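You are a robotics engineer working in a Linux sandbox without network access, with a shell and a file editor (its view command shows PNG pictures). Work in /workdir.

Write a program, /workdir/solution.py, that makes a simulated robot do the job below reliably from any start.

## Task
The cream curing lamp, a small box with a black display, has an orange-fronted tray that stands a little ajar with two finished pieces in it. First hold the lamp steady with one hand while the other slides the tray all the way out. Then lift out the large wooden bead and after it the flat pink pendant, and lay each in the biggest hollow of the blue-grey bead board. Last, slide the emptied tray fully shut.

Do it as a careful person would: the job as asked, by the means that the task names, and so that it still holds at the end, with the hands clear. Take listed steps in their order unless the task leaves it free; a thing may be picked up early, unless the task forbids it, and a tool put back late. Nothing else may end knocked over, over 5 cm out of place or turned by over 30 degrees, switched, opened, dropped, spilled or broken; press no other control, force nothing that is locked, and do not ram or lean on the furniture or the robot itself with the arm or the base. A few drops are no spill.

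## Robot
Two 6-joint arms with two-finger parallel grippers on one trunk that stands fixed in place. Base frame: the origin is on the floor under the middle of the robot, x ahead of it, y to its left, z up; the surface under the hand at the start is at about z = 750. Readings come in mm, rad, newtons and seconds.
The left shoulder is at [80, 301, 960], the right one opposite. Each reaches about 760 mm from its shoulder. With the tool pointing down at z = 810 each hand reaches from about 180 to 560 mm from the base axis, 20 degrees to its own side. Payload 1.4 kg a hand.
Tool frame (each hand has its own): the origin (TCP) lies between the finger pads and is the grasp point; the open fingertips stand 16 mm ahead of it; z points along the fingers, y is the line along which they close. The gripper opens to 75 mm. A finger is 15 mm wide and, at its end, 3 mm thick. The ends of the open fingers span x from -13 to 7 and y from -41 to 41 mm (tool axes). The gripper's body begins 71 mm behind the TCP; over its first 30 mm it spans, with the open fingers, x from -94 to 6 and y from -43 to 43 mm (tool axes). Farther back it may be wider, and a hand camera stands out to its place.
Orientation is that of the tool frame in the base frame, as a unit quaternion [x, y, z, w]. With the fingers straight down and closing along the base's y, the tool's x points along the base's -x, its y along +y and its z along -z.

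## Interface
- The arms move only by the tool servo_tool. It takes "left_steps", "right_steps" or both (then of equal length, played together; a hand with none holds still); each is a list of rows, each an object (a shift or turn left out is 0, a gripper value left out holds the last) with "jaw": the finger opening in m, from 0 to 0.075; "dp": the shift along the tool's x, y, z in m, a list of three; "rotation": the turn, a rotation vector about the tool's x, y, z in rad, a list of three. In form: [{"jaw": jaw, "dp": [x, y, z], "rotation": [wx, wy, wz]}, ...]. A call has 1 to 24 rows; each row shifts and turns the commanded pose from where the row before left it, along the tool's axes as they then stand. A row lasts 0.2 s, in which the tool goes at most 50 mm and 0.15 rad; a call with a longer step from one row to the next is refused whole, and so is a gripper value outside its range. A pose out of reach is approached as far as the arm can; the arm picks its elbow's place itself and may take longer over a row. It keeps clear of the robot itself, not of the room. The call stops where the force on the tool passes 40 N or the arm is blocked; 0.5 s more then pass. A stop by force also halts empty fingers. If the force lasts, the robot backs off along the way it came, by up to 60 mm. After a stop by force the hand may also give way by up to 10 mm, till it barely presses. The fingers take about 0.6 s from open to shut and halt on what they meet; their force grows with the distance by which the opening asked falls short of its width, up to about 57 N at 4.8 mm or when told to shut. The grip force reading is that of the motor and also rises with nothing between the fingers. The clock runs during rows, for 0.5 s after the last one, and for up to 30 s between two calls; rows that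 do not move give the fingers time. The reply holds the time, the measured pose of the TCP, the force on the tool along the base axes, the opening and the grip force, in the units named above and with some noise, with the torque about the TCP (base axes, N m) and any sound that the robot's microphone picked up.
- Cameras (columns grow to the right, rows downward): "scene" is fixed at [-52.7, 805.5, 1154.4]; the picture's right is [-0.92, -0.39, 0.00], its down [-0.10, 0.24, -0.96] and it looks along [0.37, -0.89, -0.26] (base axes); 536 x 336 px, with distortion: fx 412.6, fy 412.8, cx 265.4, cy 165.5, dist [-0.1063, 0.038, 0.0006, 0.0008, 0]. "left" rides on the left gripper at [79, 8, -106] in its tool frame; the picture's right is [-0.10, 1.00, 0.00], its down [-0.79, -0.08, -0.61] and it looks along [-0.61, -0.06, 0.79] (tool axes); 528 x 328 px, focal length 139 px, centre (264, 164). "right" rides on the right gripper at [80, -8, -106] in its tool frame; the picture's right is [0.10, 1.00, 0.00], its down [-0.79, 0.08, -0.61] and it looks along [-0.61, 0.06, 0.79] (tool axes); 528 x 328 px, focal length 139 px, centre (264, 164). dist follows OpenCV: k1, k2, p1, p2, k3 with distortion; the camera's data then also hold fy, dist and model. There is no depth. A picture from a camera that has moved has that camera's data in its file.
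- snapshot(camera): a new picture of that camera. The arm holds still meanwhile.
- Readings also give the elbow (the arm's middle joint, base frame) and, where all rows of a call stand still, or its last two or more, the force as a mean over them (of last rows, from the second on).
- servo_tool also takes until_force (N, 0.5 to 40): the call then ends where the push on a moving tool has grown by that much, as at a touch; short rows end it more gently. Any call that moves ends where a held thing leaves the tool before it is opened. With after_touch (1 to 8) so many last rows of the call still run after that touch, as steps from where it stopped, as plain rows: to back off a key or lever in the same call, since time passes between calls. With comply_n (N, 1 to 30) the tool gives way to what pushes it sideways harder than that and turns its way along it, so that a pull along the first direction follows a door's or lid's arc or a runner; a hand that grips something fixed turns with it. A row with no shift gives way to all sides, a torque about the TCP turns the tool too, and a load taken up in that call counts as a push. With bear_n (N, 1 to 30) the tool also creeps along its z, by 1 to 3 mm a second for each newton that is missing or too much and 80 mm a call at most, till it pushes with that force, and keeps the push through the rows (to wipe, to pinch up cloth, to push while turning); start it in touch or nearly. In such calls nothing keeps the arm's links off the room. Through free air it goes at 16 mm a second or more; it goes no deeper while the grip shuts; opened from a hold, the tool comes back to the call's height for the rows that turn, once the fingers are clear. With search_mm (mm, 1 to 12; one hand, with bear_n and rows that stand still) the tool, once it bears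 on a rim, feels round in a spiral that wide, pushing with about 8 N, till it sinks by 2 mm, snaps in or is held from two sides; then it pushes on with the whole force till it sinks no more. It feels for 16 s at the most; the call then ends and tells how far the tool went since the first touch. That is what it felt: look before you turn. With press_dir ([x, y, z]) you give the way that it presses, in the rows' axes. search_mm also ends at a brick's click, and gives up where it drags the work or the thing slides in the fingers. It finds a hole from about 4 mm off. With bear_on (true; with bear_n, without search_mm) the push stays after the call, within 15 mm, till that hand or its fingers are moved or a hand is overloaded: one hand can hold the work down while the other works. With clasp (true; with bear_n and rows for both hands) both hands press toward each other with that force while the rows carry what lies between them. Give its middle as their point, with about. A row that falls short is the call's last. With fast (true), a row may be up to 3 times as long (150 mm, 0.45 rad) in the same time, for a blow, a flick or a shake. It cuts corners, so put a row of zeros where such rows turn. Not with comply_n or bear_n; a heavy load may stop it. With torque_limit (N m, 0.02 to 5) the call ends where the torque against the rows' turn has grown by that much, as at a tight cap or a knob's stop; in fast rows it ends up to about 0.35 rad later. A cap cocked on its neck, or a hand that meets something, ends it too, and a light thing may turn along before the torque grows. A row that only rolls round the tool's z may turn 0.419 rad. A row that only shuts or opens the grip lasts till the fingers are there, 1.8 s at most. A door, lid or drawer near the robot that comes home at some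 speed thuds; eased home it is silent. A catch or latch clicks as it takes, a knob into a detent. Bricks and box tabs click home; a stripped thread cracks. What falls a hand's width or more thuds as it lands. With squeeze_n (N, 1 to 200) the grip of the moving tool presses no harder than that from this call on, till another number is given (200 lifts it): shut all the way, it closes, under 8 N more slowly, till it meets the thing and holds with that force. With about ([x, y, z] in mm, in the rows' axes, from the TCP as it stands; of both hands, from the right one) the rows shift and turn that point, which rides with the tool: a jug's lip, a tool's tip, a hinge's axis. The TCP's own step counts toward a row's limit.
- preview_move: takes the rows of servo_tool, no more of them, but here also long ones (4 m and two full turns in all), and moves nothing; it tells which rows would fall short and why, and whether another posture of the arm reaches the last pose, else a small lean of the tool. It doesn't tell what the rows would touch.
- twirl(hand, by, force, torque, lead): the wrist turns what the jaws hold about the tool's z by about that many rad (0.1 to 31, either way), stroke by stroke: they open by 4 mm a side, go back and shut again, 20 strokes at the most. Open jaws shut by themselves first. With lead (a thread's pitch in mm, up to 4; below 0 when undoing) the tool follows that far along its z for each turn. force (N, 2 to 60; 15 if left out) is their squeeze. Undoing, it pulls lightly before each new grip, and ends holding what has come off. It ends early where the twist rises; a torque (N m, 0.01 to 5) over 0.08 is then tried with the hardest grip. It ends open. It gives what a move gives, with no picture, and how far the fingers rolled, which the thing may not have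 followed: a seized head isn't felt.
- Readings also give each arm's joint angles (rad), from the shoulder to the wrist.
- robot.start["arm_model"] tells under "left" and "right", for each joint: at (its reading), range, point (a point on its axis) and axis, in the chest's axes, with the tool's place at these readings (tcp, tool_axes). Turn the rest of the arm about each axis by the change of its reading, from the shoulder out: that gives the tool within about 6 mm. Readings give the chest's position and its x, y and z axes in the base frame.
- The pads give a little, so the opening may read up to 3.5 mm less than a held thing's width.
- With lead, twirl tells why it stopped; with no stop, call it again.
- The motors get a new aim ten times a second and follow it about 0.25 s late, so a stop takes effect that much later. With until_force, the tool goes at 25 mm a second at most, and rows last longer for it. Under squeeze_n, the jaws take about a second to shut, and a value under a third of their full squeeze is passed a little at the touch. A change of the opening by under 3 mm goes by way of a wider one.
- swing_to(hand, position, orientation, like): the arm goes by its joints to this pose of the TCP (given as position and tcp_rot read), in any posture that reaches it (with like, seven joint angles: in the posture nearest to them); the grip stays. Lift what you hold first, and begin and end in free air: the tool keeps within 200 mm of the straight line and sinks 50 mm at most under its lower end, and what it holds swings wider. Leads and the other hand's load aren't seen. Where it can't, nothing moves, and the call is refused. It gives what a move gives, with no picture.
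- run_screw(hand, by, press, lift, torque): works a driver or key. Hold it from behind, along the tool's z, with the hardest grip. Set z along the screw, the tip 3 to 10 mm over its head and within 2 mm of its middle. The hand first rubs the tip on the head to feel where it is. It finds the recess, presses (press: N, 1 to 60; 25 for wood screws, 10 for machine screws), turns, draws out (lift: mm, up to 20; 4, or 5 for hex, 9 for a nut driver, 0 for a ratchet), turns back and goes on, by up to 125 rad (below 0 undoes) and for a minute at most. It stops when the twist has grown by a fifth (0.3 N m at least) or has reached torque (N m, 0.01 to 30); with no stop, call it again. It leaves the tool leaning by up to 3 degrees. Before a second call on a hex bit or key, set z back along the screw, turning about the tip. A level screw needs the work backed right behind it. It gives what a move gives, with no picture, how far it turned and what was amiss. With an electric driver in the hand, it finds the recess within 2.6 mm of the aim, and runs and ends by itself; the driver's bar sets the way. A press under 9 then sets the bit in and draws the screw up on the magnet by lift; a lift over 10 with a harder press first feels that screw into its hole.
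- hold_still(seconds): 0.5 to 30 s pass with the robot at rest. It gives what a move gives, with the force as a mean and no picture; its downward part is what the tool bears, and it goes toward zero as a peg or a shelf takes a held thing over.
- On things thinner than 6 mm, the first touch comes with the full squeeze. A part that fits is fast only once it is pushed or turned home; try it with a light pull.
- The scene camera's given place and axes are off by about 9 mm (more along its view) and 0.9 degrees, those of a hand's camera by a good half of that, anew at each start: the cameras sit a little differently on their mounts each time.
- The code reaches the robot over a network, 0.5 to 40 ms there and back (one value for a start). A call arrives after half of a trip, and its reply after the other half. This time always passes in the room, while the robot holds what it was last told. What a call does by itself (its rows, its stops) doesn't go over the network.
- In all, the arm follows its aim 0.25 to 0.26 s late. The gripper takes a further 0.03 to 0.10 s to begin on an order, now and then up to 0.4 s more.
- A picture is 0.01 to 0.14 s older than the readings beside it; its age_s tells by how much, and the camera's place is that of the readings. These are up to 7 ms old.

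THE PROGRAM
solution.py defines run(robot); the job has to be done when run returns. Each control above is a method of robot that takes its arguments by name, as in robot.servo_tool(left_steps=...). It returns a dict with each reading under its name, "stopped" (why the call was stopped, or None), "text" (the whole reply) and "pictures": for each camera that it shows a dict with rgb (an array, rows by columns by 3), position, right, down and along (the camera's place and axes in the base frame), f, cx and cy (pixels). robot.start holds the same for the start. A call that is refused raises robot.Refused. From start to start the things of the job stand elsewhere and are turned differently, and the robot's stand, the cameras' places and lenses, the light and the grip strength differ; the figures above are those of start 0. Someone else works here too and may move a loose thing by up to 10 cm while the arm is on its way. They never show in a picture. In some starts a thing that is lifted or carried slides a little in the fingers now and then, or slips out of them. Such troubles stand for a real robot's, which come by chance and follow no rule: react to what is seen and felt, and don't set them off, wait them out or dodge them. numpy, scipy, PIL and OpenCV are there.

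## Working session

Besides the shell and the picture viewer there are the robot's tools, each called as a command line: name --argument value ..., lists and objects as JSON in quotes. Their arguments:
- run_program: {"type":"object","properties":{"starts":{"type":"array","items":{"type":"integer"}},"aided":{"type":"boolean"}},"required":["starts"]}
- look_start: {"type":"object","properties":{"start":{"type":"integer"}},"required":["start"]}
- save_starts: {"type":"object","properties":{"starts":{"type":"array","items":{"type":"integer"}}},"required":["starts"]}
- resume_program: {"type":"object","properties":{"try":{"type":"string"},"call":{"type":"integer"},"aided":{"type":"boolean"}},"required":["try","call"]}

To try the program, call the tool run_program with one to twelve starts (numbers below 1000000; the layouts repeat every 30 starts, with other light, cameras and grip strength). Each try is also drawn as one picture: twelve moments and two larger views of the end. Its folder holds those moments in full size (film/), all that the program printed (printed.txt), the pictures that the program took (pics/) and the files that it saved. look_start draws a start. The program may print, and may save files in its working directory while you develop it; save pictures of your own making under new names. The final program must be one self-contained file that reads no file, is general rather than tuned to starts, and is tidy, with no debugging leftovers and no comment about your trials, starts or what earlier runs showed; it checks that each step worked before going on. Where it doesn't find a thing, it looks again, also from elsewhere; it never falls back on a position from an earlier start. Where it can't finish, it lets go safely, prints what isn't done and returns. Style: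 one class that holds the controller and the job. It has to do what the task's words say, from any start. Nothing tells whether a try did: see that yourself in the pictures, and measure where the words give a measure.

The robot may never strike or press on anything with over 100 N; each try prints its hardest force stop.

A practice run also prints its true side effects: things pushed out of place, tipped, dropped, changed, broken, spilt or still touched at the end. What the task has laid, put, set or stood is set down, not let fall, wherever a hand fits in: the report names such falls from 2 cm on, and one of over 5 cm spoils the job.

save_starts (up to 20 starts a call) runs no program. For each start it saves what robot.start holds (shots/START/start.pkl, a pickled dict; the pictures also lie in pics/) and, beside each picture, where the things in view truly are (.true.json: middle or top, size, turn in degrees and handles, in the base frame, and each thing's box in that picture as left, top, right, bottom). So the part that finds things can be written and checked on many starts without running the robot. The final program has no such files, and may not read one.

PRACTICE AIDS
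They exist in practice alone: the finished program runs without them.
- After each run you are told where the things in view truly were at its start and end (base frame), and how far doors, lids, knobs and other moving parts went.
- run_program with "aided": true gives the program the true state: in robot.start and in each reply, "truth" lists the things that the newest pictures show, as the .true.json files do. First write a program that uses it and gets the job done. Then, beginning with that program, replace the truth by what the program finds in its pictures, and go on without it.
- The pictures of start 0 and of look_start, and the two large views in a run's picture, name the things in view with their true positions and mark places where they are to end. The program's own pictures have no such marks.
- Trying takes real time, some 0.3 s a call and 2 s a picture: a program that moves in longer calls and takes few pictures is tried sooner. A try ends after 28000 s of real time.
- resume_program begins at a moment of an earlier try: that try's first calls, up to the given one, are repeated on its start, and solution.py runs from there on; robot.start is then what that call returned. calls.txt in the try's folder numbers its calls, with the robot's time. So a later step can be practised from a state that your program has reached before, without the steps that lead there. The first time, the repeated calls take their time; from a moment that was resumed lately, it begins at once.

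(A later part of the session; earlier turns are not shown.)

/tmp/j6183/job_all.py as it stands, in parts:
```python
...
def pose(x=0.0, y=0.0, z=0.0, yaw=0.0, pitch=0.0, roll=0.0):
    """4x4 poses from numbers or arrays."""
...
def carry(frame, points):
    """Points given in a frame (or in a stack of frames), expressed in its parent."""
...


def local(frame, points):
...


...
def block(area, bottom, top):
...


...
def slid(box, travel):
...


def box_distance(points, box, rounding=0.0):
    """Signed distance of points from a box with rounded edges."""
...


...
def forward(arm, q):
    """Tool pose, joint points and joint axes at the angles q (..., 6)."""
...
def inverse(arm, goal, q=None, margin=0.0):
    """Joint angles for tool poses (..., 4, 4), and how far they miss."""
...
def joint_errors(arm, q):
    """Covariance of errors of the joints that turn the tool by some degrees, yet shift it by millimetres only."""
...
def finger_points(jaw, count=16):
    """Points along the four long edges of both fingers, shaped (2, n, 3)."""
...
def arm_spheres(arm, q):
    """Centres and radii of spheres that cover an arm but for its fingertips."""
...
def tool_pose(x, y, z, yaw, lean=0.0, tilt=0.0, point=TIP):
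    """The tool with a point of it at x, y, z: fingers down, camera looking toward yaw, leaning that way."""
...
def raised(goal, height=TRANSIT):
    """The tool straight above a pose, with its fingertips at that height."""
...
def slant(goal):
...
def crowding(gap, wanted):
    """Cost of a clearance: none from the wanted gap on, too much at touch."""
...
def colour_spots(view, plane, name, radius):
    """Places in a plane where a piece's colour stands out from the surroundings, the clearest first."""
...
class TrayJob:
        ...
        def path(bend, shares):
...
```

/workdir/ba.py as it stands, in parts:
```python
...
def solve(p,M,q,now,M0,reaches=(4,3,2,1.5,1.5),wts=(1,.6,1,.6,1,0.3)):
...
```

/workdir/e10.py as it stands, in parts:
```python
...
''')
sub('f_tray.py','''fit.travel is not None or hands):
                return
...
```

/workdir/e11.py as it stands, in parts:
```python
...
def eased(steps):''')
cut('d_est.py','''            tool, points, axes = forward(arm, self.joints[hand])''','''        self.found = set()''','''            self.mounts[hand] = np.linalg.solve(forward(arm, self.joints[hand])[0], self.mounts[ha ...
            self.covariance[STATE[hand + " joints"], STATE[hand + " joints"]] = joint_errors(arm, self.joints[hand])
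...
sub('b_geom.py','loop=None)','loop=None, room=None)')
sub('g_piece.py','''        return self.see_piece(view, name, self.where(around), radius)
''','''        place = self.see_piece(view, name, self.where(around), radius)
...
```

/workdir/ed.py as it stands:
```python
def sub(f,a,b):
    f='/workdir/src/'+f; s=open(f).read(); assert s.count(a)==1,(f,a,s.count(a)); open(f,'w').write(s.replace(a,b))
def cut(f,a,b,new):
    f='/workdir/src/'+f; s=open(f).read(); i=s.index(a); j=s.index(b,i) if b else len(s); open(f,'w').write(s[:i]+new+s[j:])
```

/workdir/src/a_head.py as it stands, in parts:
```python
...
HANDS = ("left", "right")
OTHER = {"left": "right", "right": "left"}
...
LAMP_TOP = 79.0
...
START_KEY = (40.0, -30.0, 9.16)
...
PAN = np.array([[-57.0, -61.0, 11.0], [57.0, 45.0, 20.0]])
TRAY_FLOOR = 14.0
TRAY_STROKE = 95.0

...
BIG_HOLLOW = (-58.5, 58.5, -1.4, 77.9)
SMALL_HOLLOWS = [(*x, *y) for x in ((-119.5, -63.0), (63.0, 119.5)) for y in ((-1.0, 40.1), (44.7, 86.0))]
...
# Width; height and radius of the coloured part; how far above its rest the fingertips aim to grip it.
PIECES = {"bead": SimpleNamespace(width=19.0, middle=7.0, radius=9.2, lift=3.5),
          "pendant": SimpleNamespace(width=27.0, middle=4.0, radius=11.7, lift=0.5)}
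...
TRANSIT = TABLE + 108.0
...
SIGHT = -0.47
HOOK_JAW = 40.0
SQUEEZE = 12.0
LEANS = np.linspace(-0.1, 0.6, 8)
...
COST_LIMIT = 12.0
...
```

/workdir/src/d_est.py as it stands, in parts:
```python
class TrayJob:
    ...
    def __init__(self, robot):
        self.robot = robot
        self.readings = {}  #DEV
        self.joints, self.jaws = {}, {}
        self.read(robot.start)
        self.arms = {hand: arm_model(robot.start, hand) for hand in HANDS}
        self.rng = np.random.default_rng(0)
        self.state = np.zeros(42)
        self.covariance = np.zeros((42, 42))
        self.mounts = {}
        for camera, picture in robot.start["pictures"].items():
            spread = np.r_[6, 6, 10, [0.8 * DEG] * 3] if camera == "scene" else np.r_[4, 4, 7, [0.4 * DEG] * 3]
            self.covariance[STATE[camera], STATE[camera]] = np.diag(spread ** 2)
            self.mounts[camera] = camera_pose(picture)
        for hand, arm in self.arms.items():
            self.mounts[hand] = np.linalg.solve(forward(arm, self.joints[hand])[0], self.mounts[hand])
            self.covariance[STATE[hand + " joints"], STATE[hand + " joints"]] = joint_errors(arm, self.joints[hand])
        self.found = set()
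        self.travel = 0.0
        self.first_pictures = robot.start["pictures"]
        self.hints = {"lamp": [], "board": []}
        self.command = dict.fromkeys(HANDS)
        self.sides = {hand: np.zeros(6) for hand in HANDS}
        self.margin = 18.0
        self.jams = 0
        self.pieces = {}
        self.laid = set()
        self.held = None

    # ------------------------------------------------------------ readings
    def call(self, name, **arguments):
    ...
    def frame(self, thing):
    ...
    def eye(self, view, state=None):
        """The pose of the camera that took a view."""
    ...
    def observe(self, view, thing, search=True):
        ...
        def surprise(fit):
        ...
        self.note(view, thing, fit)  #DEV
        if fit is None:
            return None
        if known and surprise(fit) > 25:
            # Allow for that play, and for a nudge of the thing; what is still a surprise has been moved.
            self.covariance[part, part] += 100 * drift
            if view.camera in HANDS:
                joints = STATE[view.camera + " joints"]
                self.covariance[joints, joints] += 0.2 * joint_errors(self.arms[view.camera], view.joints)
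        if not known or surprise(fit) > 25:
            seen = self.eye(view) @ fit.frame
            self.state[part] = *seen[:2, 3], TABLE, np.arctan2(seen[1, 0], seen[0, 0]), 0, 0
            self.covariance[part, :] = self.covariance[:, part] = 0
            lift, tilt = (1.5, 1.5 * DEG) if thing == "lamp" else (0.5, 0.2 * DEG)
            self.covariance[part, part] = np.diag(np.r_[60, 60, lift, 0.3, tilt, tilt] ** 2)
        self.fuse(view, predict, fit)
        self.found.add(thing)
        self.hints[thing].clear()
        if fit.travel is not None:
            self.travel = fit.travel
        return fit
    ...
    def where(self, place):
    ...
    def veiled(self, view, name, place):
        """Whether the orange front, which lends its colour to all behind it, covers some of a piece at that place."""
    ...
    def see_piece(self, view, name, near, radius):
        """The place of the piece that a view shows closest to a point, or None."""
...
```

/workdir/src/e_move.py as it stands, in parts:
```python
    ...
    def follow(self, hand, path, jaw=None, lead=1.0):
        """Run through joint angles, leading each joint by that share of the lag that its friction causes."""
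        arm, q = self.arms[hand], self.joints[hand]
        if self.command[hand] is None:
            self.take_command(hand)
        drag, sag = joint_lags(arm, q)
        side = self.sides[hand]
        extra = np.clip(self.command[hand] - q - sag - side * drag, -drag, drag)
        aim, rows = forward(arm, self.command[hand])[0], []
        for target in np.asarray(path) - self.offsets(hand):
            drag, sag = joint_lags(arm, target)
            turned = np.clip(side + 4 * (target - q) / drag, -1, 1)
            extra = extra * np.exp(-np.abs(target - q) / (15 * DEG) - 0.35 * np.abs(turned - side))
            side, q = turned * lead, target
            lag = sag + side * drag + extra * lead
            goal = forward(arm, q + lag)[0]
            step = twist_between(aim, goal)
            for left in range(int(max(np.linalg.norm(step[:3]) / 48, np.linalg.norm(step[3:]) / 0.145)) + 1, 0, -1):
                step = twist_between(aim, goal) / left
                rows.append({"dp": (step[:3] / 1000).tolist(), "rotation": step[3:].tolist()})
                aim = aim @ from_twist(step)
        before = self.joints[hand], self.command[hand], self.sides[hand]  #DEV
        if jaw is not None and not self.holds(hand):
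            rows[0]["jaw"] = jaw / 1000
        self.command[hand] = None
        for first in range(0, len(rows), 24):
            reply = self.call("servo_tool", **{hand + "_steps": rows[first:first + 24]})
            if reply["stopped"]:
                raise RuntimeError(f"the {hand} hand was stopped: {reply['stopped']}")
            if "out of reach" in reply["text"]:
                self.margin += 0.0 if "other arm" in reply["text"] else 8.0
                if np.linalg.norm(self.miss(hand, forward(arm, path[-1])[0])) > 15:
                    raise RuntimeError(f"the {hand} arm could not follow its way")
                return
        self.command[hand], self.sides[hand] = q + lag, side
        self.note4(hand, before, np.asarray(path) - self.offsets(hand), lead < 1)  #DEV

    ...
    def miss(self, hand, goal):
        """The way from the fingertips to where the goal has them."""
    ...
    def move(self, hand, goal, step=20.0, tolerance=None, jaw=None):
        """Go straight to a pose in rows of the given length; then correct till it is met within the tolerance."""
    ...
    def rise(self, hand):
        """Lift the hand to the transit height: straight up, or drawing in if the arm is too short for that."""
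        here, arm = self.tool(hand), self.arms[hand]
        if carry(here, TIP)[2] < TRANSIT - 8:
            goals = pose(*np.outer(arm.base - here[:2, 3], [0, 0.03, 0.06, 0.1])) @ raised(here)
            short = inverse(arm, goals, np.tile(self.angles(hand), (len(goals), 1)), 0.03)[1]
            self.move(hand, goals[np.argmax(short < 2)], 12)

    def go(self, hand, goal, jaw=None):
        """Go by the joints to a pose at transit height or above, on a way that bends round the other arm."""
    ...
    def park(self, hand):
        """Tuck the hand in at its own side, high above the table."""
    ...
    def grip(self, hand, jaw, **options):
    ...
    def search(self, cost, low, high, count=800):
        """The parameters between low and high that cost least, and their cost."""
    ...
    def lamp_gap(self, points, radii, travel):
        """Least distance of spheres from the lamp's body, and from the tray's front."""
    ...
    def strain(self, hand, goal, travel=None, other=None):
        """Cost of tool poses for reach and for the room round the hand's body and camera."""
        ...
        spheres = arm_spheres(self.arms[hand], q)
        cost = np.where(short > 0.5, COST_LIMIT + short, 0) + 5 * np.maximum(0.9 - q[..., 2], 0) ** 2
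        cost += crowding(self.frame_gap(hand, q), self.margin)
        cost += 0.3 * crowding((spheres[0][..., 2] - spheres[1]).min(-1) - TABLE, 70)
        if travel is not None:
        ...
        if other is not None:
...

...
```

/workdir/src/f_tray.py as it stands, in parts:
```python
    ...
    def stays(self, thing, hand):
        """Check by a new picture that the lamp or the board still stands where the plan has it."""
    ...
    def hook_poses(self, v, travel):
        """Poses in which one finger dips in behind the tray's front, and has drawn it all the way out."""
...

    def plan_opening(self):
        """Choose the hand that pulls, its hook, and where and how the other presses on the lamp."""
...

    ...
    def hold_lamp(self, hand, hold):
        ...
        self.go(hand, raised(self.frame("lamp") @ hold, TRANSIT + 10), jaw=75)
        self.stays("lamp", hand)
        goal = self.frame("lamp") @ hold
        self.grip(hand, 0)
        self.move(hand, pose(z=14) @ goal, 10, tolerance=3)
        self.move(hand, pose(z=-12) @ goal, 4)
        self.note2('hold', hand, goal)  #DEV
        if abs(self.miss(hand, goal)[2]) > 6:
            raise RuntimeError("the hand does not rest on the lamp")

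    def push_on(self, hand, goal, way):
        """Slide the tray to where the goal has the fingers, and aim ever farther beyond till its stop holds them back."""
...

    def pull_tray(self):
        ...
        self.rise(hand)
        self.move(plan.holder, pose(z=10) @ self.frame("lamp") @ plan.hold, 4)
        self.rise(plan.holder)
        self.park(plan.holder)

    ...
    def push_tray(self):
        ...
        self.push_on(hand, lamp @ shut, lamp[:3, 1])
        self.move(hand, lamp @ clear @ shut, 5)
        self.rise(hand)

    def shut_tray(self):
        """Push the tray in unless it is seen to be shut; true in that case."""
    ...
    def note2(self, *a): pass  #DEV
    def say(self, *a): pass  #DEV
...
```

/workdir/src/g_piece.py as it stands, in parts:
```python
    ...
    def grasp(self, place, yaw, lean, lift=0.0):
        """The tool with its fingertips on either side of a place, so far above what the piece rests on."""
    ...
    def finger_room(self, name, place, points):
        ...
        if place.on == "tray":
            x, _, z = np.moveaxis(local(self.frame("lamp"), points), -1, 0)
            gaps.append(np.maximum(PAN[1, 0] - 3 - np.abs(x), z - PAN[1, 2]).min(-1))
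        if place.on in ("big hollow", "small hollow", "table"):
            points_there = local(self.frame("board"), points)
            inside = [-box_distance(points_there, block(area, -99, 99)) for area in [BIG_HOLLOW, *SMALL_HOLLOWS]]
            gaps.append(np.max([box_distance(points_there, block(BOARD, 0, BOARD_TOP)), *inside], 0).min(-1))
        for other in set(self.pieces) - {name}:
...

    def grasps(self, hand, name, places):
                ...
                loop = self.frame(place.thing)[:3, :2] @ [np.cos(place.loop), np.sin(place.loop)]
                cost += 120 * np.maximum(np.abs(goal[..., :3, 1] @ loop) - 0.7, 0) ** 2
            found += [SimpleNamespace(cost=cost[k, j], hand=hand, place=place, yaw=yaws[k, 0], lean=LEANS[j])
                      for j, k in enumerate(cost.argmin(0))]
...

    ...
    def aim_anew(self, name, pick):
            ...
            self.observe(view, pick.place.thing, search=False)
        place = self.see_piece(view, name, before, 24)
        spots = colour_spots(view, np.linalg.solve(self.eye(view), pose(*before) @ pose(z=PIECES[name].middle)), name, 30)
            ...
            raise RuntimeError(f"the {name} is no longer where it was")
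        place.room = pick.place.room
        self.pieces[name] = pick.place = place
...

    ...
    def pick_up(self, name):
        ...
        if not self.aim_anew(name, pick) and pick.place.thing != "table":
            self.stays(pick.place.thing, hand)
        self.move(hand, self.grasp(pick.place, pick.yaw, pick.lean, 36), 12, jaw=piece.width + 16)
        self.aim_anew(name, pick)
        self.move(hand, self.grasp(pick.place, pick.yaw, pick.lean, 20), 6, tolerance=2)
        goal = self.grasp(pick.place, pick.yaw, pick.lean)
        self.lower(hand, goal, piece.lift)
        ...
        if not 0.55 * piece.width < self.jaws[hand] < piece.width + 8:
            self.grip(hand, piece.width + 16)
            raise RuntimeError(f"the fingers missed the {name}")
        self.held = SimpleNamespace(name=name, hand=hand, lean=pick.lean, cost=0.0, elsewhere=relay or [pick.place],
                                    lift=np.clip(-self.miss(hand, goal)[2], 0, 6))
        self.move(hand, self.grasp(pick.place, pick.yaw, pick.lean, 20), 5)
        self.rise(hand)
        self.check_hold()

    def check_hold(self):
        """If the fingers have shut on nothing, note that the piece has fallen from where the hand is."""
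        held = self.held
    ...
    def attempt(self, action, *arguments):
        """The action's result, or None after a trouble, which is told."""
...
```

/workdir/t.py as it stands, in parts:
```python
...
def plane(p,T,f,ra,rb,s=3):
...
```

```bash
cd /workdir && cat src/c_vision.py; cat offline.py t5.py t41.py t20.py | head -150
```

```text
# ---------------------------------------------------------------- pictures

def camera_pose(picture):
    return from_axes([picture[key] for key in ("right", "down", "along")], picture["position"])


def project(picture, points):
    """Pixel indices (column, row) of points given in the camera's axes."""
    xy = points[..., :2] / np.maximum(points[..., 2:], 1.0)
    if picture.get("dist") is not None:
        k1, k2, p1, p2, k3 = picture["dist"]
        x, y = np.moveaxis(xy, -1, 0)
        r2 = np.minimum(x * x + y * y, 1.5)
        tangential = np.stack([2 * p1 * x * y + p2 * (r2 + 2 * x * x), p1 * (r2 + 2 * y * y) + 2 * p2 * x * y], -1)
        xy = xy * (1 + r2 * (k1 + r2 * (k2 + r2 * k3)))[..., None] + tangential
    return xy * [picture["f"], picture.get("fy", picture["f"])] + [picture["cx"] - 0.5, picture["cy"] - 0.5]


def sample(image, pixels):
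    """The image at the given pixels, 0 outside it."""
    pixels = np.clip(pixels, -9, 9999).astype(np.float32)
    return cv2.remap(image, pixels[..., 0], pixels[..., 1], cv2.INTER_LINEAR)


def channels(rgb):
    """Images that rise toward the inside of the things that are looked for."""
    rgb = rgb.astype(np.float32)
    grey = rgb.mean(2)
    low, white, high = np.percentile(grey, [75, 85, 92])
    tint = np.log((cv2.GaussianBlur(rgb, (0, 0), 0.7) + 4) / (np.median(rgb[(grey >= low) & (grey <= high)], 0) + 4))
    red, yellow, light = tint[..., 0] - tint[..., 1], tint[..., 1] - tint[..., 2], tint.mean(2)
    slate = ((red + 0.14) ** 2 + (red + yellow + 0.22) ** 2) / 0.16 ** 2 + ((light + 0.7) / 0.65) ** 4
    lit = np.clip((light + 2.0) / 0.6, 0, 1) * np.clip((0.65 - red) / 0.2, 0, 1)
    images = {"dark": -grey / white, "black": -0.4 * np.log(grey / white + 0.03), "slate": np.exp(-slate),
              "orange": 0.5 * (rgb[..., 0] - rgb[..., 1]) / (rgb[..., 0] + rgb[..., 1] + 0.3 * white),
              "bead": lit * np.clip(np.minimum(red + yellow, 3 * np.minimum(red, yellow)), -0.1, 0.7),
              "pendant": lit * np.clip(np.minimum(red - yellow, 2 * red), -0.1, 0.5),
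              "tint": np.dstack([red, yellow, light])}
    return {name: image.astype(np.float32) for name, image in images.items()}


def plan_view(view, plane, radius, cell, image):
    """A picture laid flat on the z = 0 plane of a frame (given in the camera's axes): values, and where valid."""
    steps = np.arange(-(radius // cell), radius // cell + 1) * cell
    grid = np.dstack([*np.meshgrid(steps, steps), np.zeros((len(steps),) * 2)])
    points = carry(plane, grid)
    pixels = project(view.picture, points)
    return sample(image, pixels), (sample(view.free, pixels) > 0.9) & (points[..., 2] > 20), grid


# An outline is an array of rows: point, direction along the edge, direction toward the inside.

def segment(a, b, inward, count):
    a, b = np.array(a, float), np.array(b, float)
    points = np.linspace(a, b, 2 * count + 1)[1::2]
    return np.hstack([points, np.tile(np.r_[(b - a) / np.linalg.norm(b - a), inward], (count, 1))])


def rectangle(x0, x1, y0, y1, z, corner, spacing):
    along_x, along_y = (round((length - 2 * corner) / spacing) for length in (x1 - x0, y1 - y0))
    return np.vstack([segment((x0 + corner, y, z), (x1 - corner, y, z), (0, side, 0), along_x)
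                      for y, side in ((y0, 1), (y1, -1))]
                     + [segment((x, y0 + corner, z), (x, y1 - corner, z), (side, 0, 0), along_y)
                        for x, side in ((x0, 1), (x1, -1))])


def circle(x, y, radius, z, count):
    angles = np.arange(count) * 2 * np.pi / count
    cos, sin, zero = np.cos(angles), np.sin(angles), 0 * angles
    return np.c_[x + radius * cos, y + radius * sin, z + zero, -sin, cos, zero, -cos, -sin, zero]


def silhouette(box, eye, corner, spacing):
    """The long edges of a box that bound it as seen from the eye."""
    edges = []
    facing = np.array([eye < box[0], eye > box[1]])
    for a in np.flatnonzero(box[1] - box[0] > 20):
        b, c = (a + 1) % 3, (a + 2) % 3
        for i, j in np.ndindex(2, 2):
            if facing[i, b] != facing[j, c]:
                ends = box + [[corner], [-corner]]
                ends[:, b], ends[:, c] = box[i, b], box[j, c]
                inward = box.mean(0) - ends.mean(0)
                edges.append(segment(*ends, inward / np.linalg.norm(inward), round(np.ptp(ends[:, a]) / spacing)))
    return np.vstack(edges)


def finger_outline(jaw):
    z = np.array([14, 5, -5, -15, -25, -35, -45.0])
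    outer = np.c_[7 + 0 * z, jaw / 2 + np.array([1.82, 3.95, 5.63, 7.51, 11.69, 15.89, 20.11]), z]
    inner = np.array([[-4.21, 0.14, 12], [-11.57, 0.08, 4], [-20.21, 0.28, -6], [-29.32, 0.97, -16],
                      [-39.03, 1.69, -26]]) + [0, jaw / 2, 0]
    finger = np.vstack([segment(a, b, (0, side, 0), 3)
                        for line, side in ((outer, -1), (inner, 1)) for a, b in zip(line, line[1:])]
                       + [segment((7, jaw / 2 + 0.7, 11.78), (7, jaw / 2 + 1.7, 11.78), (0, 0, -1), 2)])
    return [("dark", np.vstack([finger, finger * np.tile([1, -1, 1], 3)]), 1.0)]


def lamp_outline(eye, fine):
    """Marks on the lamp's top, as (channel, outline, weight)."""
    marks = [("dark" if fine else "black", rectangle(*DISPLAY, LAMP_TOP - 0.25, 2, 3.7), 0.7),
             ("dark", circle(*START_KEY, LAMP_TOP + 1, 16), 1.0),
             ("dark", np.vstack([circle(*screw, LAMP_TOP - 0.3, 8) for screw in SCREWS]), 0.5)]
    return marks + [("dark", rectangle(*DISPLAY_FRAME, LAMP_TOP, 3, 4.2), 1.0)] * fine


def panel_outline(eye, travel):
    edges = silhouette(slid(PANEL, travel), eye, 2, 7)
    hidden = behind_box(edges[:, :3], eye, LAMP_BODY + [[2], [-2]]) | behind_box(edges[:, :3], eye, slid(PAN, travel))
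    return edges[~hidden]


def board_outline(eye, fine):
    rims = [rectangle(*hollow, BOARD_TOP, 6, 9) for hollow in [BIG_HOLLOW, *SMALL_HOLLOWS]]
    rims.append(rectangle(-60, 70, *GROOVES[2:], BOARD_TOP, 0, 11)[:24])
    return [("black", silhouette(block(BOARD, 0, BOARD_TOP), eye, 16, 9), 0.5), ("black", np.vstack(rims), 0.5)]


def edge_profiles(view, frame, channel, outline, offsets):
    """Pixels of an outline, their inward normals, and the channel's slope at offsets along these."""
    pixels, along, inward = (project(view.picture, carry(frame, outline[:, :3] + 0.1 * direction))
                             for direction in (0, outline[:, 3:6], outline[:, 6:9]))
    along = (along - pixels) / (np.linalg.norm(along - pixels, axis=1, keepdims=True) + 1e-12)
    normals = along[:, ::-1] * [-1, 1]
    normals *= np.sign((normals * (inward - pixels)).sum(1, keepdims=True))
    lines = pixels[:, None] + offsets[:, None] * normals[:, None]
    values = np.mean([map_coordinates(view.channels[channel], (lines + k * along[:, None]).T[::-1], order=1,
                                      mode="nearest").T for k in (-0.8, 0.0, 0.8)], 0)
    return pixels, normals, 2 * gaussian_filter1d(values, 1.0, axis=1, order=1)


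def in_view(view, frame, points):
    points = carry(frame, points)
    return (sample(view.free, project(view.picture, points)[None])[0] > 0.9) & (points[:, 2] > 20)


def find_edges(view, frame, channel, outline, reach):
    """The strongest edge within reach of each outline point: its pixel, normal and contrast."""
    offsets = np.arange(-reach - 1.5, reach + 1.51, 0.5)
    pixels, normals, slope = edge_profiles(view, frame, channel, outline, offsets)
    peak = (slope >= np.roll(slope, 1, 1)) & (slope >= np.roll(slope, -1, 1)) & (np.abs(offsets) <= reach)
    score = np.where(peak, slope * np.exp(-0.5 * (offsets / reach) ** 2), 0)
    best = score.argmax(1).clip(1, len(offsets) - 2)
    a, b, c = (slope[np.arange(len(outline)), best + k] for k in (-1, 0, 1))
    shift = offsets[best] + 0.5 * np.clip(0.5 * (a - c) / np.minimum(a - 2 * b + c, -1e-9), -1, 1)
    return pixels + shift[:, None] * normals, normals, np.where(score.max(1) > 0.012, b, 0)


def fit_outline(view, frame, outlines, reaches, spread, travel=None, masked=True):
    """Refine a thing's pose in the camera's axes (and the tray's travel) till its outlines lie on edges."""
    first, prior = frame, np.diag(1 / np.r_[[spread[0]] * 3, [spread[1]] * 3, 10.0] ** 2)
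    for reach in reaches:
        eye = local(frame, (0, 0, 0))
        groups = outlines(eye, reach <= 2)
        sliding = panel_outline(eye, travel) if travel is not None else np.zeros((0, 9))
        groups = groups + [("orange", sliding, 1.0)] * bool(len(sliding))
        found = [find_edges(view, frame, channel, outline, reach) for channel, outline, _ in groups]
        targets, normals, contrast = (np.concatenate(part) for part in zip(*found))
        points = np.vstack([outline[:, :3] for _, outline, _ in groups])
        trust = np.concatenate([np.full(len(outline), weight) for _, outline, weight in groups])
        trust *= in_view(view, frame, points) if masked else 1.0
        slides = np.arange(len(points)) >= len(points) - len(sliding)
        for _ in range(4):
            seen = carry(frame, points)
            miss = ((targets - project(view.picture, seen)) * normals).sum(1)
            depth = np.maximum(seen[:, 2:], 1.0)
            pull = np.c_[normals, -(normals * seen[:, :2] / depth).sum(1)] * view.picture["f"] / depth @ frame[:3, :3]
            rows = np.c_[pull, np.cross(points, pull), -pull[:, 1] * slides]
            weights = trust * np.minimum(contrast / 0.06, 1) / (1 + (miss / (0.35 * reach)) ** 2) / 0.6 ** 2
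            information = rows.T @ (rows * weights[:, None]) + prior
            step = np.linalg.solve(information, rows.T @ (weights * miss) + prior @ np.r_[twist_between(frame, first), 0])
            frame = frame @ from_twist(step)
            if travel is not None:
                travel += step[6]
                points[slides, 1] -= step[6]
    good = trust * ((contrast > 0.02) & (np.abs(miss) < 0.6))
    covariance = np.linalg.inv(information)
    tray_seen = good[slides].sum() >= max(10, 0.5 * trust[slides].sum()) and covariance[6, 6] < 2.0 ** 2
    return SimpleNamespace(frame=frame, covariance=covariance[:6, :6], travel=travel if tray_seen else None,
                           support=good[~slides].sum(), expected=trust[~slides].sum(),
                           quality=good[~slides].sum() / max(trust[~slides].sum(), 1))


def rough_travel(view, frame):
    """The tray's travel at which the orange front fits the picture best."""
    eye, scores = local(frame, (0, 0, 0)), []
    travels = np.arange(-3, TRAY_STROKE + 5, 1.5)
    for travel in travels:
        outline = panel_outline(eye, travel)
        slope = edge_profiles(view, frame, "orange", outline, np.arange(-2, 2.1, 0.5))[2] if len(outline) else None
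        scores.append(0 if slope is None else (slope[:, 2:7].max(1) * in_view(view, frame, outline[:, :3])).sum())
    return travels[np.argmax(scores)]


def pattern(thing, x, y):
    """How dark the top of the lamp or board is at x, y, and how much each place counts."""
    if thing == "lamp":
        dark = 0.5 * within(DISPLAY_FRAME, x, y) + 0.5 * within(DISPLAY, x, y)
        key = np.hypot(x - START_KEY[0], y - START_KEY[1]) < START_KEY[2]
        return dark + 0.8 * key, within((-68, 68, -54, 50), x, y)
    dark = within(BOARD, x, y) + 0.2 * sum(within(part, x, y) for part in [BIG_HOLLOW, GROOVES, *SMALL_HOLLOWS])
    return dark, within(BOARD, x, y, 20)


def likeness(view, frame, thing):
    """Correlation of a thing's top with its pattern; for the lamp, the lesser of display and key."""
    top, x, y = (LAMP_TOP, 66, 52) if thing == "lamp" else (BOARD_TOP, 129, 90)
    image, valid, grid = plan_view(view, frame @ pose(z=top), x, 1.5, view.channels["dark" if thing == "lamp" else "black"])
    dark = pattern(thing, grid[..., 0], grid[..., 1])[0].astype(np.float32)
    valid &= np.abs(grid[..., 1]) < y
    if thing == "board" and valid.any():
        valid &= np.abs(image - np.median(image[valid])) < 0.22

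    def blur(values, sigma):
        return cv2.GaussianBlur(values * valid, (0, 0), sigma) / (cv2.GaussianBlur(np.float32(valid), (0, 0), sigma) + 1e-6)

    a, b = (blur(values, 1.2) - blur(values, 12 if thing == "lamp" else 5) for values in (image, dark))
    scores = []
    for part in (grid[..., 0] < 18, grid[..., 0] > 18) if thing == "lamp" else (np.abs(grid[..., 1]) < y,):
        use = part & valid
        shown = use[part & (dark > 0)].mean() > 0.4
        scores.append((a * b)[use].sum() / np.sqrt((a * a)[use].sum() * (b * b)[use].sum() + 1e-9) if shown else 0.0)
    return min(scores)


def match_pattern(view, plane, thing, radius, count):
    """The best few poses (x, y, yaw in the plane) of a thing's pattern, by masked correlation."""
    cell, half, channel = (3.5, 91, "dark") if thing == "lamp" else (6.0, 192, "slate")
    image, valid, grid = plan_view(view, plane, radius + half, cell, view.channels[channel])
    valid = valid.astype(np.float32)
    image = cv2.GaussianBlur(image * valid, (0, 0), 0.8) / (cv2.GaussianBlur(valid, (0, 0), 0.8) + 1e-6) + 0.6 * (thing == "lamp")
    n = round(half / cell)
    x, y = np.meshgrid(*[np.arange(-n, n + 1) * cell] * 2)
    yaws, scores = np.arange(0, 360, 6) * DEG, []
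    for yaw in yaws:
        dark, weight = (part.astype(np.float32) for part in
                        pattern(thing, x * np.cos(yaw) + y * np.sin(yaw), y * np.cos(yaw) - x * np.sin(yaw)))
        dark = cv2.GaussianBlur(dark, (0, 0), 0.9)
        dark -= (dark * weight).sum() / weight.sum()
        size, a, aa, b, bb, ab = (cv2.matchTemplate(valid * image ** i, weight * dark ** j, cv2.TM_CCORR)
                                  for i, j in ((0, 0), (1, 0), (2, 0), (0, 1), (0, 2), (1, 1)))
        size = np.maximum(size, 1)
        spread = (np.maximum(aa - a * a / size, 0) + 0.004 * size) * (weight * dark ** 2).sum()
        scores.append((ab - a * b / size) / np.sqrt(spread) * (np.maximum(bb, 1e-6) / (weight * dark ** 2).sum()) ** -0.25)
    scores, grid, found = np.array(scores), grid[n:-n, n:-n], []
    for _ in range(count):
        k, i, j = np.unravel_index(scores.argmax(), scores.shape)
        if scores[k, i, j] < 0.45:
            break
        found.append(pose(*grid[i, j], yaws[k]))
        near = np.linalg.norm(grid - grid[i, j], axis=-1) < 40
        scores[(np.abs(wrap(yaws - yaws[k])) < 0.6)[:, None, None] & near] = 0
    return found


def colour_spots(view, plane, name, radius):
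    """Places in a plane where a piece's colour stands out from the surroundings, the clearest first."""
    cell, width = 2.0, PIECES[name].width
    image, valid, grid = plan_view(view, plane, radius, cell, view.channels[name])
    inner, outer = (cv2.GaussianBlur(image * valid, (0, 0), share * width / cell) for share in (0.25, 0.7))
    score = (inner - outer) * valid
    peaks = (score > 0.04) & (score == cv2.dilate(score, np.ones((7, 7))))
    return grid[peaks][np.argsort(-score[peaks])]


def measure_piece(view, plane, name):
    """The middle (in the camera's axes) of the piece near a plane's origin; None if something else is there."""
    size = PIECES[name].radius
    if name == "bead":
        # A bead looks alike from all sides: face the plane toward the camera.
        sight = plane[:3, 3] / np.linalg.norm(plane[:3, 3])
        across = np.cross([0, 1, 0], sight) / np.hypot(sight[0], sight[2])
        plane = from_axes([across, np.cross(sight, across), sight], plane[:3, 3])
    spokes, radii = circle(0, 0, 1, 0, 32)[:, :3], np.arange(0, 1.9, 0.04)
    x, y = spokes[:, :2].T
    # The outline's terms: shift, radius, and the oval look of a tilted piece.
    rows, stiffness = np.c_[x, y, 1 + 0 * x, x * x - y * y, 2 * x * y], np.diag([0, 0, 0, 1, 1]) * (99 if name == "bead" else 0.6)
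    for _ in range(4):
        pixels = project(view.picture, carry(plane, size * radii[:, None] * spokes[:, None]))
        values, valid = sample(view.channels[name], pixels), sample(view.free, pixels) > 0.9
        drop = -gaussian_filter1d(values, 2.0, axis=1, order=1) / 0.04 * np.exp(-0.5 * ((radii - 1) / 0.45) ** 2)
        edges, strength = radii[drop.argmax(1)], drop.max(1) * valid[:, radii < 1.15].all(1)
        fit = np.array([0, 0, np.median(edges), 0, 0])
        for spread in (0.5, 0.3, 0.15, 0.1):
            weights = np.clip(strength, 1e-6, 0.6) / (1 + ((edges - rows @ fit) / spread) ** 2) ** 2
            fit = np.linalg.solve(rows.T @ (rows * weights[:, None]) + stiffness, rows.T @ (weights * edges))
        plane = plane @ pose(*np.clip(size * fit[:2], -size, size))
    oval = np.hypot(*fit[3:])
    inner, outer = radii < max(0.7 - oval, 0.3), radii > 1.45
    inside, outside = np.median(values[:, inner]), np.median(values[:, outer])
    on_outline = np.mean((np.abs(edges - rows @ fit) < 0.16) & (strength > 0.2))
    tint = sample(view.channels["tint"], pixels)
    (red, _, light), shading = np.median(tint[:, inner], (0, 1)), tint[:, inner, 2].std()
    view.shapes = getattr(view, 'shapes', []) + [(name, inside, outside, fit[2], on_outline, oval, red, shading)]  #DEV
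    shape = 0.9 < fit[2] + oval < 1.4 and oval < 0.4 and on_outline > 0.72
    colour = inside > 0.15 and inside - outside > 0.11 and red < 0.35 and np.mean(tint[:, outer, 0] < 0.09) > 0.55
    # Wood is reddish, shaded and rather dark; resin is even.
    surface = red + min(shading, 0.2) / 2 - light / 8 > 0.195 if name == "bead" else shading < 0.12
    return plane[:3, 3] if shape and colour and surface else None


def loop_heading(view, plane):
    """Where in its plane the golden loop stands out from the pendant at the origin."""
    angles = np.arange(0, 360, 10) * DEG
    rings = np.array([np.c_[radius * np.cos(angles), radius * np.sin(angles), 0 * angles] for radius in (16.5, 18, 19.5)])
    gold = sample(view.channels["tint"][..., 1].copy(), project(view.picture, carry(plane, rings))).mean(0)
    return angles[(gaussian_filter1d(gold, 0.8, mode="wrap") - gaussian_filter1d(gold, 3, mode="wrap")).argmax()]


def bare_table(view, plane, radius, cell, spared):
    """How far each cell of a grid on the table is from anything but plain table and a spared disc in its middle."""
    tint, valid, grid = plan_view(view, plane, radius, cell, view.channels["tint"])
    light = tint[..., 2].copy()
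    edges = np.abs(cv2.GaussianBlur(light, (0, 0), 2 / cell) - cv2.GaussianBlur(light, (0, 0), 6 / cell))
    bare = valid & (edges < 0.045) & (light > -0.6) & (np.abs(tint[..., :2]).max(2) < 0.1)
    bare |= np.linalg.norm(grid, axis=-1) < spared
    return cell * cv2.distanceTransform(np.pad(np.uint8(bare), 1), cv2.DIST_L2, 5)[1:-1, 1:-1]
import sys,pickle,glob,os,time,json
import numpy as np, cv2
from types import SimpleNamespace
from mont import mont
np.set_printoptions(suppress=True,precision=1,linewidth=220)
src=''.join(open(f).read() for f in sorted(glob.glob('/workdir/src/[a-y]_*.py')))
os.makedirs(f'/tmp/j{os.getpid()}',exist_ok=True); open(f'/tmp/j{os.getpid()}/job_all.py','w').write(src); sys.path.insert(0,f'/tmp/j{os.getpid()}')
from job_all import *
import job_all
def tr(T,n): return [t for t in T if t['name']==n][0]
def true_frames(T):
    out={}
    for k,n in(('lamp','uv resin lamp'),('board','near bead board')):
        t=[t for t in T if t['name']==n]
        if t: out[k]=pose(*t[0]['centre'][:2],750,t[0]['yaw']*DEG)
    return out
def err(J,k,F):
    v=J.state[STATE[k]]; return np.r_[v[:3]-F[k][:3,3],wrap(v[3]-np.arctan2(F[k][1,0],F[k][0,0]))/DEG,v[4:]/DEG]
def draw(view,fits,s=2):
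    im=view.picture['rgb'].copy(); im[view.free<.5]=(im[view.free<.5]*.6+[60,0,0]).astype(np.uint8)
    im=cv2.resize(im,None,fx=s,fy=s,interpolation=cv2.INTER_CUBIC)
    for thing,f in fits:
        eye=local(f.frame,(0,0,0)); O=[o for _,o,_ in (lamp_outline if thing=='lamp' else board_outline)(eye,True)]
        if f.travel is not None: O.append(panel_outline(eye,f.travel))
        for x in (project(view.picture,carry(f.frame,np.vstack(O)[:,:3]))+.5)*s:
            if abs(x).max()<5000: cv2.circle(im,(int(x[0]),int(x[1])),1,(0,255,0),-1)
    return im
def replay(run):
    log=pickle.load(open(f'/workdir/runs/{run}/log.pkl','rb'))
    J=TrayJob(SimpleNamespace(start=log[0][2]))
    for i,(n,k,r) in enumerate(log):
        J.read(r)
        for c,p in r.get('pictures',{}).items(): yield J,i,J.make_view(c,p),r
def entries(run):
    """yield J,i,kind,args,reply,last view with the logged filter state"""
    log=pickle.load(open(f'/workdir/runs/{run}/log.pkl','rb'))
    J=TrayJob(SimpleNamespace(start=log[0][2])); last=None; J.truth=[]
    for i,(n,k,r) in enumerate(log):
        if n in('state','note','piece'):
            J.state=r['state'].copy(); J.travel=r['travel']; J.covariance=r['cov'].copy(); J.found=set(r['found'])
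        else:
            J.read(r)
            for c,p in r.get('pictures',{}).items():
                st=J.state.copy(),J.covariance.copy(); last=J.make_view(c,p); J.state,J.covariance=st; J.truth=r.get('truth',[])
        yield J,i,n,k,r,last
from offline import *
from cam import load
np.set_printoptions(precision=2)
def setup(s):
    d,T=load(s); F=true_frames(T); J=TrayJob(SimpleNamespace(start=d))
    for k in F: J.state[STATE[k]][:4]=*F[k][:3,3],np.arctan2(F[k][1,0],F[k][0,0]); J.found.add(k)
    if 'board' not in F:
        w=tr(T,'near bead board big well'); f=pose(*w['top'][:2],750,w['yaw']*DEG)@pose(y=-44.8); J.state[STATE['board']][:4]=*f[:3,3],w['yaw']*DEG; J.found.add('board')
    J.travel=tr(T,'uv lamp tray')['now']; return J,T
if __name__=='__main__':
  for s in map(int,sys.argv[1:]):
    J,T=setup(s); t=time.time()
    try:
        p=J.plan_opening(); o='%.1f %s'%(p.cost,p.puller[0])
    except RuntimeError as e: o=str(e)
    J.travel=95; S=[]; J.say=lambda *a:S.append('%.1f'%a[1])
    try: J.plan_shutting()
    except RuntimeError as e: S.append(str(e))
    J.pieces={'bead':resting('tray','lamp',-22,-117,14),'pendant':resting('tray','lamp',15,-115,14)}; J.pieces['pendant'].loop=np.pi/2
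    line=f'{s} open {o} shut {S}'
    for name in PIECES:
        picks=[p for h in HANDS for p in J.grasps(h,name,[J.pieces[name]])]; lays=[p for h in HANDS for p in J.grasps(h,name,J.hollow_places(name))]
        d=J.pair(picks,lays)
        line+=f' | {name} '+' '.join('%.1f'%min(p.cost for p in L if p.hand==h) for L in (picks,lays) for h in HANDS)+(' => %s %.1f/%.1f %.1f/%.1f'%(d[0].hand[0],d[0].cost,d[0].lean,d[1].cost,d[1].lean) if d else ' RELAY')
        J.pieces[name]=(d[1] if d else min(lays,key=lambda l:l.cost)).place
    print(line,'t%.1f'%(time.time()-t))
"""lamp shift per stage, from rounded truth"""
import pickle,glob,sys,numpy as np,re
tot={}
for f in sorted(sum([glob.glob(f'runs/{p}_*/log.pkl') for p in sys.argv[1:]],[])):
    log=pickle.load(open(f,'rb')); last=None; stage=[]; out=[]
    for n,k,r in log:
        if n=='note': stage.append(k['tag'])
        if r.get('pictures'):
            T={t['name']:t for t in r.get('truth',[]) or []}
            if 'uv resin lamp' in T and 'uv lamp start key' in T:
                v=np.r_[T['uv resin lamp']['centre'][:2],T['uv lamp start key']['centre'][:2],T['uv lamp start key']['handles'][0][:2]][:4]
                if last is not None and stage:
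                    s='shut' if 'front' in stage else 'pull' if 'hook' in stage else 'pick' if 'pick' in stage else 'hold' if 'hold' in stage else 'other'
                    d=np.abs(v-last).sum(); tot.setdefault(s,[]).append(d); out.append(f'{s}:{d:.0f}')
                last=v; stage=[]
    print(f.split('/')[1],*out)
for s,d in tot.items(): print(s,len(d),'mean |shift| per axis %.2f'%(np.mean(np.minimum(d,8))/4))
import pickle,sys
for run in sys.argv[1:]:
  log=pickle.load(open(f'runs/{run}/log.pkl','rb')); t=0; last=None; print(run)
  for i,(n,k,r) in enumerate(log):
    t=r.get('time_s',t)
    if r.get('pictures'):
        T={t['name']:t for t in r.get('truth',[]) or []}
        o=[(n[-5:],T[n]['centre'],T[n].get('yaw')) for n in ('uv resin lamp','uv resin lamp plug','uv resin lamp cord') if n in T]
        if o!=last and len(o)>1: print(i,round(t),list(r['pictures']),*o)
        last=o
```

```bash
cd /workdir && cat > /tmp/e1.py <<'EOF'
import sys; sys.path.insert(0,'/workdir')
from ed import *
# constants
sub('a_head.py','TRAY_FLOOR = 14.0\n','PAN_FLOOR = (-52.0, 52.0, -55.0, 39.0)\nTRAY_FLOOR = 14.0\n')
sub('a_head.py','radius=9.2, lift=3.5','radius=9.2, lift=4.0')
sub('a_head.py','HOOK_JAW = 40.0\n','# With the elbow bent by less than this, the forearm is slow to follow its motor.\nSTRETCHED = 0.7\nHOOK_JAW = 40.0\n')
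# filter gate
sub('d_est.py','''joint_errors(self.arms[view.camera], view.joints)
        if not known or surprise(fit) > 25:
''','''joint_errors(self.arms[view.camera], view.joints)
        if not known or surprise(fit) > 25:
            if not fit.sure:
                return None
''')
sub('d_est.py','        self.laid = set()\n','        self.laid = set()\n        self.missed = []\n')
sub('d_est.py','        self.jams = 0\n','        self.jams = 0\n        self.slid_from = None\n')
# stretched arm
sub('d_est.py','''            side, q = turned * lead, target
''','''            creep = abs(target[2] - q[2]) / 0.025 if min(target[2], q[2]) < STRETCHED else 0.0
            side, q, stretched = turned * lead, target, stretched or creep > 0
''')
sub('d_est.py','aim, rows = forward(arm, self.command[hand])[0], []','aim, rows, stretched = forward(arm, self.command[hand])[0], [], False')
sub('d_est.py','np.linalg.norm(step[3:]) / 0.145)) + 1','np.linalg.norm(step[3:]) / 0.145, creep)) + 1')
sub('d_est.py','''        self.command[hand], self.sides[hand] = q + lag, side
''','''        if stretched:
            self.call("hold_still", seconds=1.0)
        self.command[hand], self.sides[hand] = q + lag, side
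''') if False else None
EOF
grep -n "def follow" src/*.py; grep -n "def note3" src/*.py
```

```text
src/e_move.py:4:    def follow(self, hand, path, jaw=None, lead=1.0):
src/d_est.py:259:    def note3(self, *a): pass  #DEV
```

```bash
cd /workdir && cat > /tmp/e1.py <<'EOF'
import sys; sys.path.insert(0,'/workdir')
from ed import *
sub('a_head.py','TRAY_FLOOR = 14.0\n','PAN_FLOOR = (-52.0, 52.0, -55.0, 39.0)\nTRAY_FLOOR = 14.0\n')
sub('a_head.py','radius=9.2, lift=3.5','radius=9.2, lift=4.0')
sub('a_head.py','HOOK_JAW = 40.0\n','# With the elbow bent by less than this, the forearm is slow to follow its motor.\nSTRETCHED = 0.7\nHOOK_JAW = 40.0\n')
sub('d_est.py','''        if not known or surprise(fit) > 25:
''','''        if not known or surprise(fit) > 25:
            if not fit.sure:
                return None
''')
sub('d_est.py','        self.laid = set()\n','        self.laid = set()\n        self.missed = []\n')
sub('d_est.py','        self.jams = 0\n','        self.jams = 0\n        self.slid_from = None\n')
sub('e_move.py','''            side, q = turned * lead, target
''','''            creeps.append(abs(target[2] - q[2]) / 0.025 * (min(target[2], q[2]) < STRETCHED))
            side, q = turned * lead, target
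''')
sub('e_move.py','aim, rows = forward(arm, self.command[hand])[0], []','aim, rows, creeps = forward(arm, self.command[hand])[0], [], []')
sub('e_move.py','np.linalg.norm(step[3:]) / 0.145)) + 1','np.linalg.norm(step[3:]) / 0.145, creeps[-1])) + 1')
sub('e_move.py','''        self.command[hand], self.sides[hand] = q + lag, side
''','''        if sum(creeps) > 2:
            self.call("hold_still", seconds=1.0)
        self.command[hand], self.sides[hand] = q + lag, side
''')
sub('e_move.py','''        if carry(here, TIP)[2] < TRANSIT - 8:
''','''        way = TRANSIT - carry(here, TIP)[2]
        if way > 8:
''')
sub('e_move.py','goals[np.argmax(short < 2)], 12)','goals[np.argmax(short < 2)], min(12, way / 6))')
sub('e_move.py','''        cost = np.where(short > 0.5, COST_LIMIT + short, 0) + 5 * np.maximum(0.9 - q[..., 2], 0) ** 2
''','''        cost = np.where(short > 0.5, COST_LIMIT + short, 0)
        cost += 5 * np.maximum(0.9 - q[..., 2], 0) ** 2 + 25 * np.maximum(STRETCHED - q[..., 2], 0) ** 2
''')
# holding
cut('f_tray.py','    def plan_opening(self):','    def push_on(self','''    def plan_hold(self, hand, tools):
        """How a hand best presses on the lamp (in its frame) while the other works at these tool poses, and the cost."""
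        def hold(x, y, yaw, lean, tilt):
            return tool_pose(x, y, LAMP_TOP + TIP_RADIUS, yaw, lean, tilt)

        def cost(x, y, *turns):
            tool = self.frame("lamp") @ hold(x, y, *turns)
            total = (x ** 2 + (y - 20) ** 2) / 50 ** 2 + 5 * slant(tool) ** 2
            total += crowding(np.hypot(x - START_KEY[0], y - START_KEY[1]) - 20, 20)
            return total + np.maximum(self.strain(hand, tool, self.travel, swept),
                                      self.strain(hand, raised(tool, TRANSIT + 10), None, swept))

        worker = self.arms[OTHER[hand]]
        centres, radii = arm_spheres(worker, inverse(worker, np.r_[tools, raised(tools)])[0])
        swept = centres.reshape(-1, 3), np.tile(radii, len(centres))
        best, total = self.search(cost, (-58, -8, -np.pi, -0.3, -0.55), (58, 43, np.pi, 0.6, 0.55))
        return hold(*best), total

    def plan_opening(self):
        """Choose the hand that pulls, its hook, and where and how the other presses on the lamp."""
        travel, plans = self.travel, []
        fingers = finger_points(HOOK_JAW).reshape(-1, 3)

        def cost(*v):
            inside, outside = self.hook_poses(v, travel)
            total = 0.5 * (v[0] / 40) ** 2 + 4 * (v[2] - heading) ** 2 + 2 * v[3] ** 2 + 6 * v[4] ** 2 + 3 * v[5] ** 2
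            gap = np.min([self.lamp_gap(carry(pose(z=up) @ inside, fingers), 0, travel) for up in (0, 8, 25)], (0, 1))
            total += crowding(gap, 5) + 0.1 * crowding(gap, 8)
            return total + np.max([self.strain(hand, inside, travel), self.strain(hand, outside, TRAY_STROKE),
                                   *(self.strain(hand, raised(end)) for end in (inside, outside))], 0)

        for hand in HANDS:
            for heading in (0, np.pi):
                hook, total = self.search(cost, (-42, 2, heading - 0.4, -0.2, -0.3, -0.3),
                                          (42, max(min(travel - 4, 14), 3), heading + 0.4, 0.55, 0.3, 0.3))
                if total < COST_LIMIT:
                    hold, more = self.plan_hold(OTHER[hand], np.array(self.hook_poses(hook, travel)))
                    plans.append(SimpleNamespace(cost=total + more, puller=hand, holder=OTHER[hand], hook=hook, hold=hold))
        if not plans:
            raise RuntimeError("the tray is out of reach")
        return min(plans, key=lambda plan: plan.cost)

    def hold_lamp(self, hand, hold):
        """Press the shut fingertips on the lamp's top."""
        self.go(hand, raised(self.frame("lamp") @ hold, TRANSIT + 10), jaw=75)
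        self.stays("lamp", hand)
        goal = self.frame("lamp") @ hold
        self.grip(hand, 0)
        self.move(hand, pose(z=14) @ goal, 10, tolerance=3)
        self.move(hand, pose(z=-12) @ goal, 4)
        self.note2('hold', hand, goal)  #DEV
        if abs(self.miss(hand, goal)[2]) > 6:
            raise RuntimeError("the hand does not rest on the lamp")
        return True

    def steady_lamp(self, hand, tools):
        """Hold the light lamp, which a touch on its tray rocks or shifts, if there is room beside the other hand's poses."""
        hold, cost = self.plan_hold(hand, np.array(tools))
        self.say('steady', hand, cost, hold[:3, 3], slant(hold))  #DEV
        if cost > COST_LIMIT / 2 or not self.attempt(self.hold_lamp, hand, hold):
            self.park(hand)

''')
sub('f_tray.py','''        self.move(plan.holder, pose(z=10) @ self.frame("lamp") @ plan.hold, 4)
        self.rise(plan.holder)
''','')
sub('f_tray.py','''        self.stays("lamp", hand)
        lamp = self.frame("lamp")
        self.grip(hand, 0)
''','''        self.stays("lamp", hand)
        lamp = self.frame("lamp")
        self.steady_lamp(OTHER[hand], [lamp @ clear @ out, lamp @ shut])
        self.stays("lamp", hand)
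        lamp = self.frame("lamp")
        self.grip(hand, 0)
''')
sub('f_tray.py','''        self.move(hand, lamp @ clear @ shut, 5)
        self.rise(hand)
''','''        self.move(hand, lamp @ clear @ shut, 5)
        self.rise(hand)
        self.park(OTHER[hand])
''')
# pieces
sub('g_piece.py','''            x, _, z = np.moveaxis(local(self.frame("lamp"), points), -1, 0)
            gaps.append(np.maximum(PAN[1, 0] - 3 - np.abs(x), z - PAN[1, 2]).min(-1))
''','''            there = local(self.frame("lamp"), points)
            inside = -box_distance(there, slid(block(PAN_FLOOR, -99, 99), self.travel))
            gaps.append(np.maximum(inside, there[..., 2] - PAN[1, 2]).min(-1))
''')
sub('g_piece.py','''            points_there = local(self.frame("board"), points)
            inside = [-box_distance(points_there, block(area, -99, 99)) for area in [BIG_HOLLOW, *SMALL_HOLLOWS]]
            gaps.append(np.max([box_distance(points_there, block''','''            there = local(self.frame("board"), points)
            inside = [-box_distance(there, block(area, -99, 99)) for area in [BIG_HOLLOW, *SMALL_HOLLOWS]]
            gaps.append(np.max([box_distance(there, block''')
sub('g_piece.py','''                cost += 120 * np.maximum(np.abs(goal[..., :3, 1] @ loop) - 0.7, 0) ** 2
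''','''                cost += 35 * np.maximum(np.abs(goal[..., :3, 1] @ loop) - 0.7, 0) ** 2
            for closing in self.missed:
                cost += 1.5 * (goal[..., :3, 1] @ closing) ** 12
''')
sub('g_piece.py','''            self.grip(hand, piece.width + 16)
            raise RuntimeError(f"the fingers missed the {name}")
''','''            self.grip(hand, piece.width + 16)
            self.missed = self.missed[-2:] + [goal[:3, 1]]
            raise RuntimeError(f"the fingers missed the {name}")
        self.missed = []
''')
sub('g_piece.py','''            self.stays(pick.place.thing, hand)
        self.move(hand, self.grasp(pick.place, pick.yaw, pick.lean, 36), 12, jaw=piece.width + 16)
''','''            self.stays(pick.place.thing, hand)
        if pick.place.on == "tray":
            self.steady_lamp(OTHER[hand], [self.grasp(pick.place, pick.yaw, pick.lean)])
        self.move(hand, self.grasp(pick.place, pick.yaw, pick.lean, 36), 12, jaw=piece.width + 16)
''')
sub('g_piece.py','''        self.rise(hand)
        self.check_hold()

''','''        self.rise(hand)
        self.check_hold()
        self.park(OTHER[hand])

''')
cut('g_piece.py','        place = self.see_piece(view, name, before, 24)','        place.room = pick.place.room','''        eye, plane = self.eye(view), pose(*before) @ pose(z=PIECES[name].middle)
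        sight = (plane[:3, 3] - eye[:3, 3]) / np.linalg.norm(plane[:3, 3] - eye[:3, 3])
        place = self.see_piece(view, name, before, 24)
        spots = colour_spots(view, np.linalg.solve(eye, plane), name, 30)
        hidden = self.hidden(plane[:3, 3], eye[:3, 3]) or self.veiled(view, name, pick.place)
        if place is None and (hidden or any(np.linalg.norm(np.cross(spots, sight), axis=1) < 8)):
            return False
        if place is None or np.linalg.norm(self.where(place) - before) > 14:
            raise RuntimeError(f"the {name} is no longer where it was")
        # A flat view tells less of the distance along it.
        along = sight * [1, 1, 0] / np.hypot(*sight[:2])
        doubt = max(1 - 2 * sight[2] ** 2, 0) * along * ((self.where(place) - before) @ along)
        place.at -= doubt @ self.frame(place.thing)[:3, :3]
''')
EOF
python3 /tmp/e1.py && git -C /workdir status 2>/dev/null | head -1; sed -n 1,30p t43.py
```

```text
import pickle,glob,sys,numpy as np,re
np.set_printoptions(suppress=True,precision=0,linewidth=200)
for f in sorted(sum([glob.glob(f'runs/{p}_*/log.pkl') for p in sys.argv[1:]],[])):
    log=pickle.load(open(f,'rb')); e={'left':[], 'right':[]}; out=[]; lo=99
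    txt={int(m.group(1)):m.group(2) for m in re.finditer(r'\[(\d+) t\d+\] see (\w+ \w+ \S+ \S+)',open(f.replace('log.pkl','dev.txt')).read())}
    for i,(n,k,r) in enumerate(log):
        if n=='servo_tool':
            h=list(k)[0].split('_')[0]; e[h].append((r['time_s'],np.degrees(r[h+'_joint angles'][3]))); lo=min(lo,e[h][-1][1])
        if n=='snapshot' and k['camera'] in e and i in txt:
            E=[x[1] for x in e[k['camera']][-2:]]
            if E and min(E)<50: out.append('%s:%s'%('>'.join('%.0f'%x for x in E),txt[i].split()[2][0]+txt[i].split('/')[-1]))
    print(f.split('/')[1],'min %.0f'%lo,*out)
```

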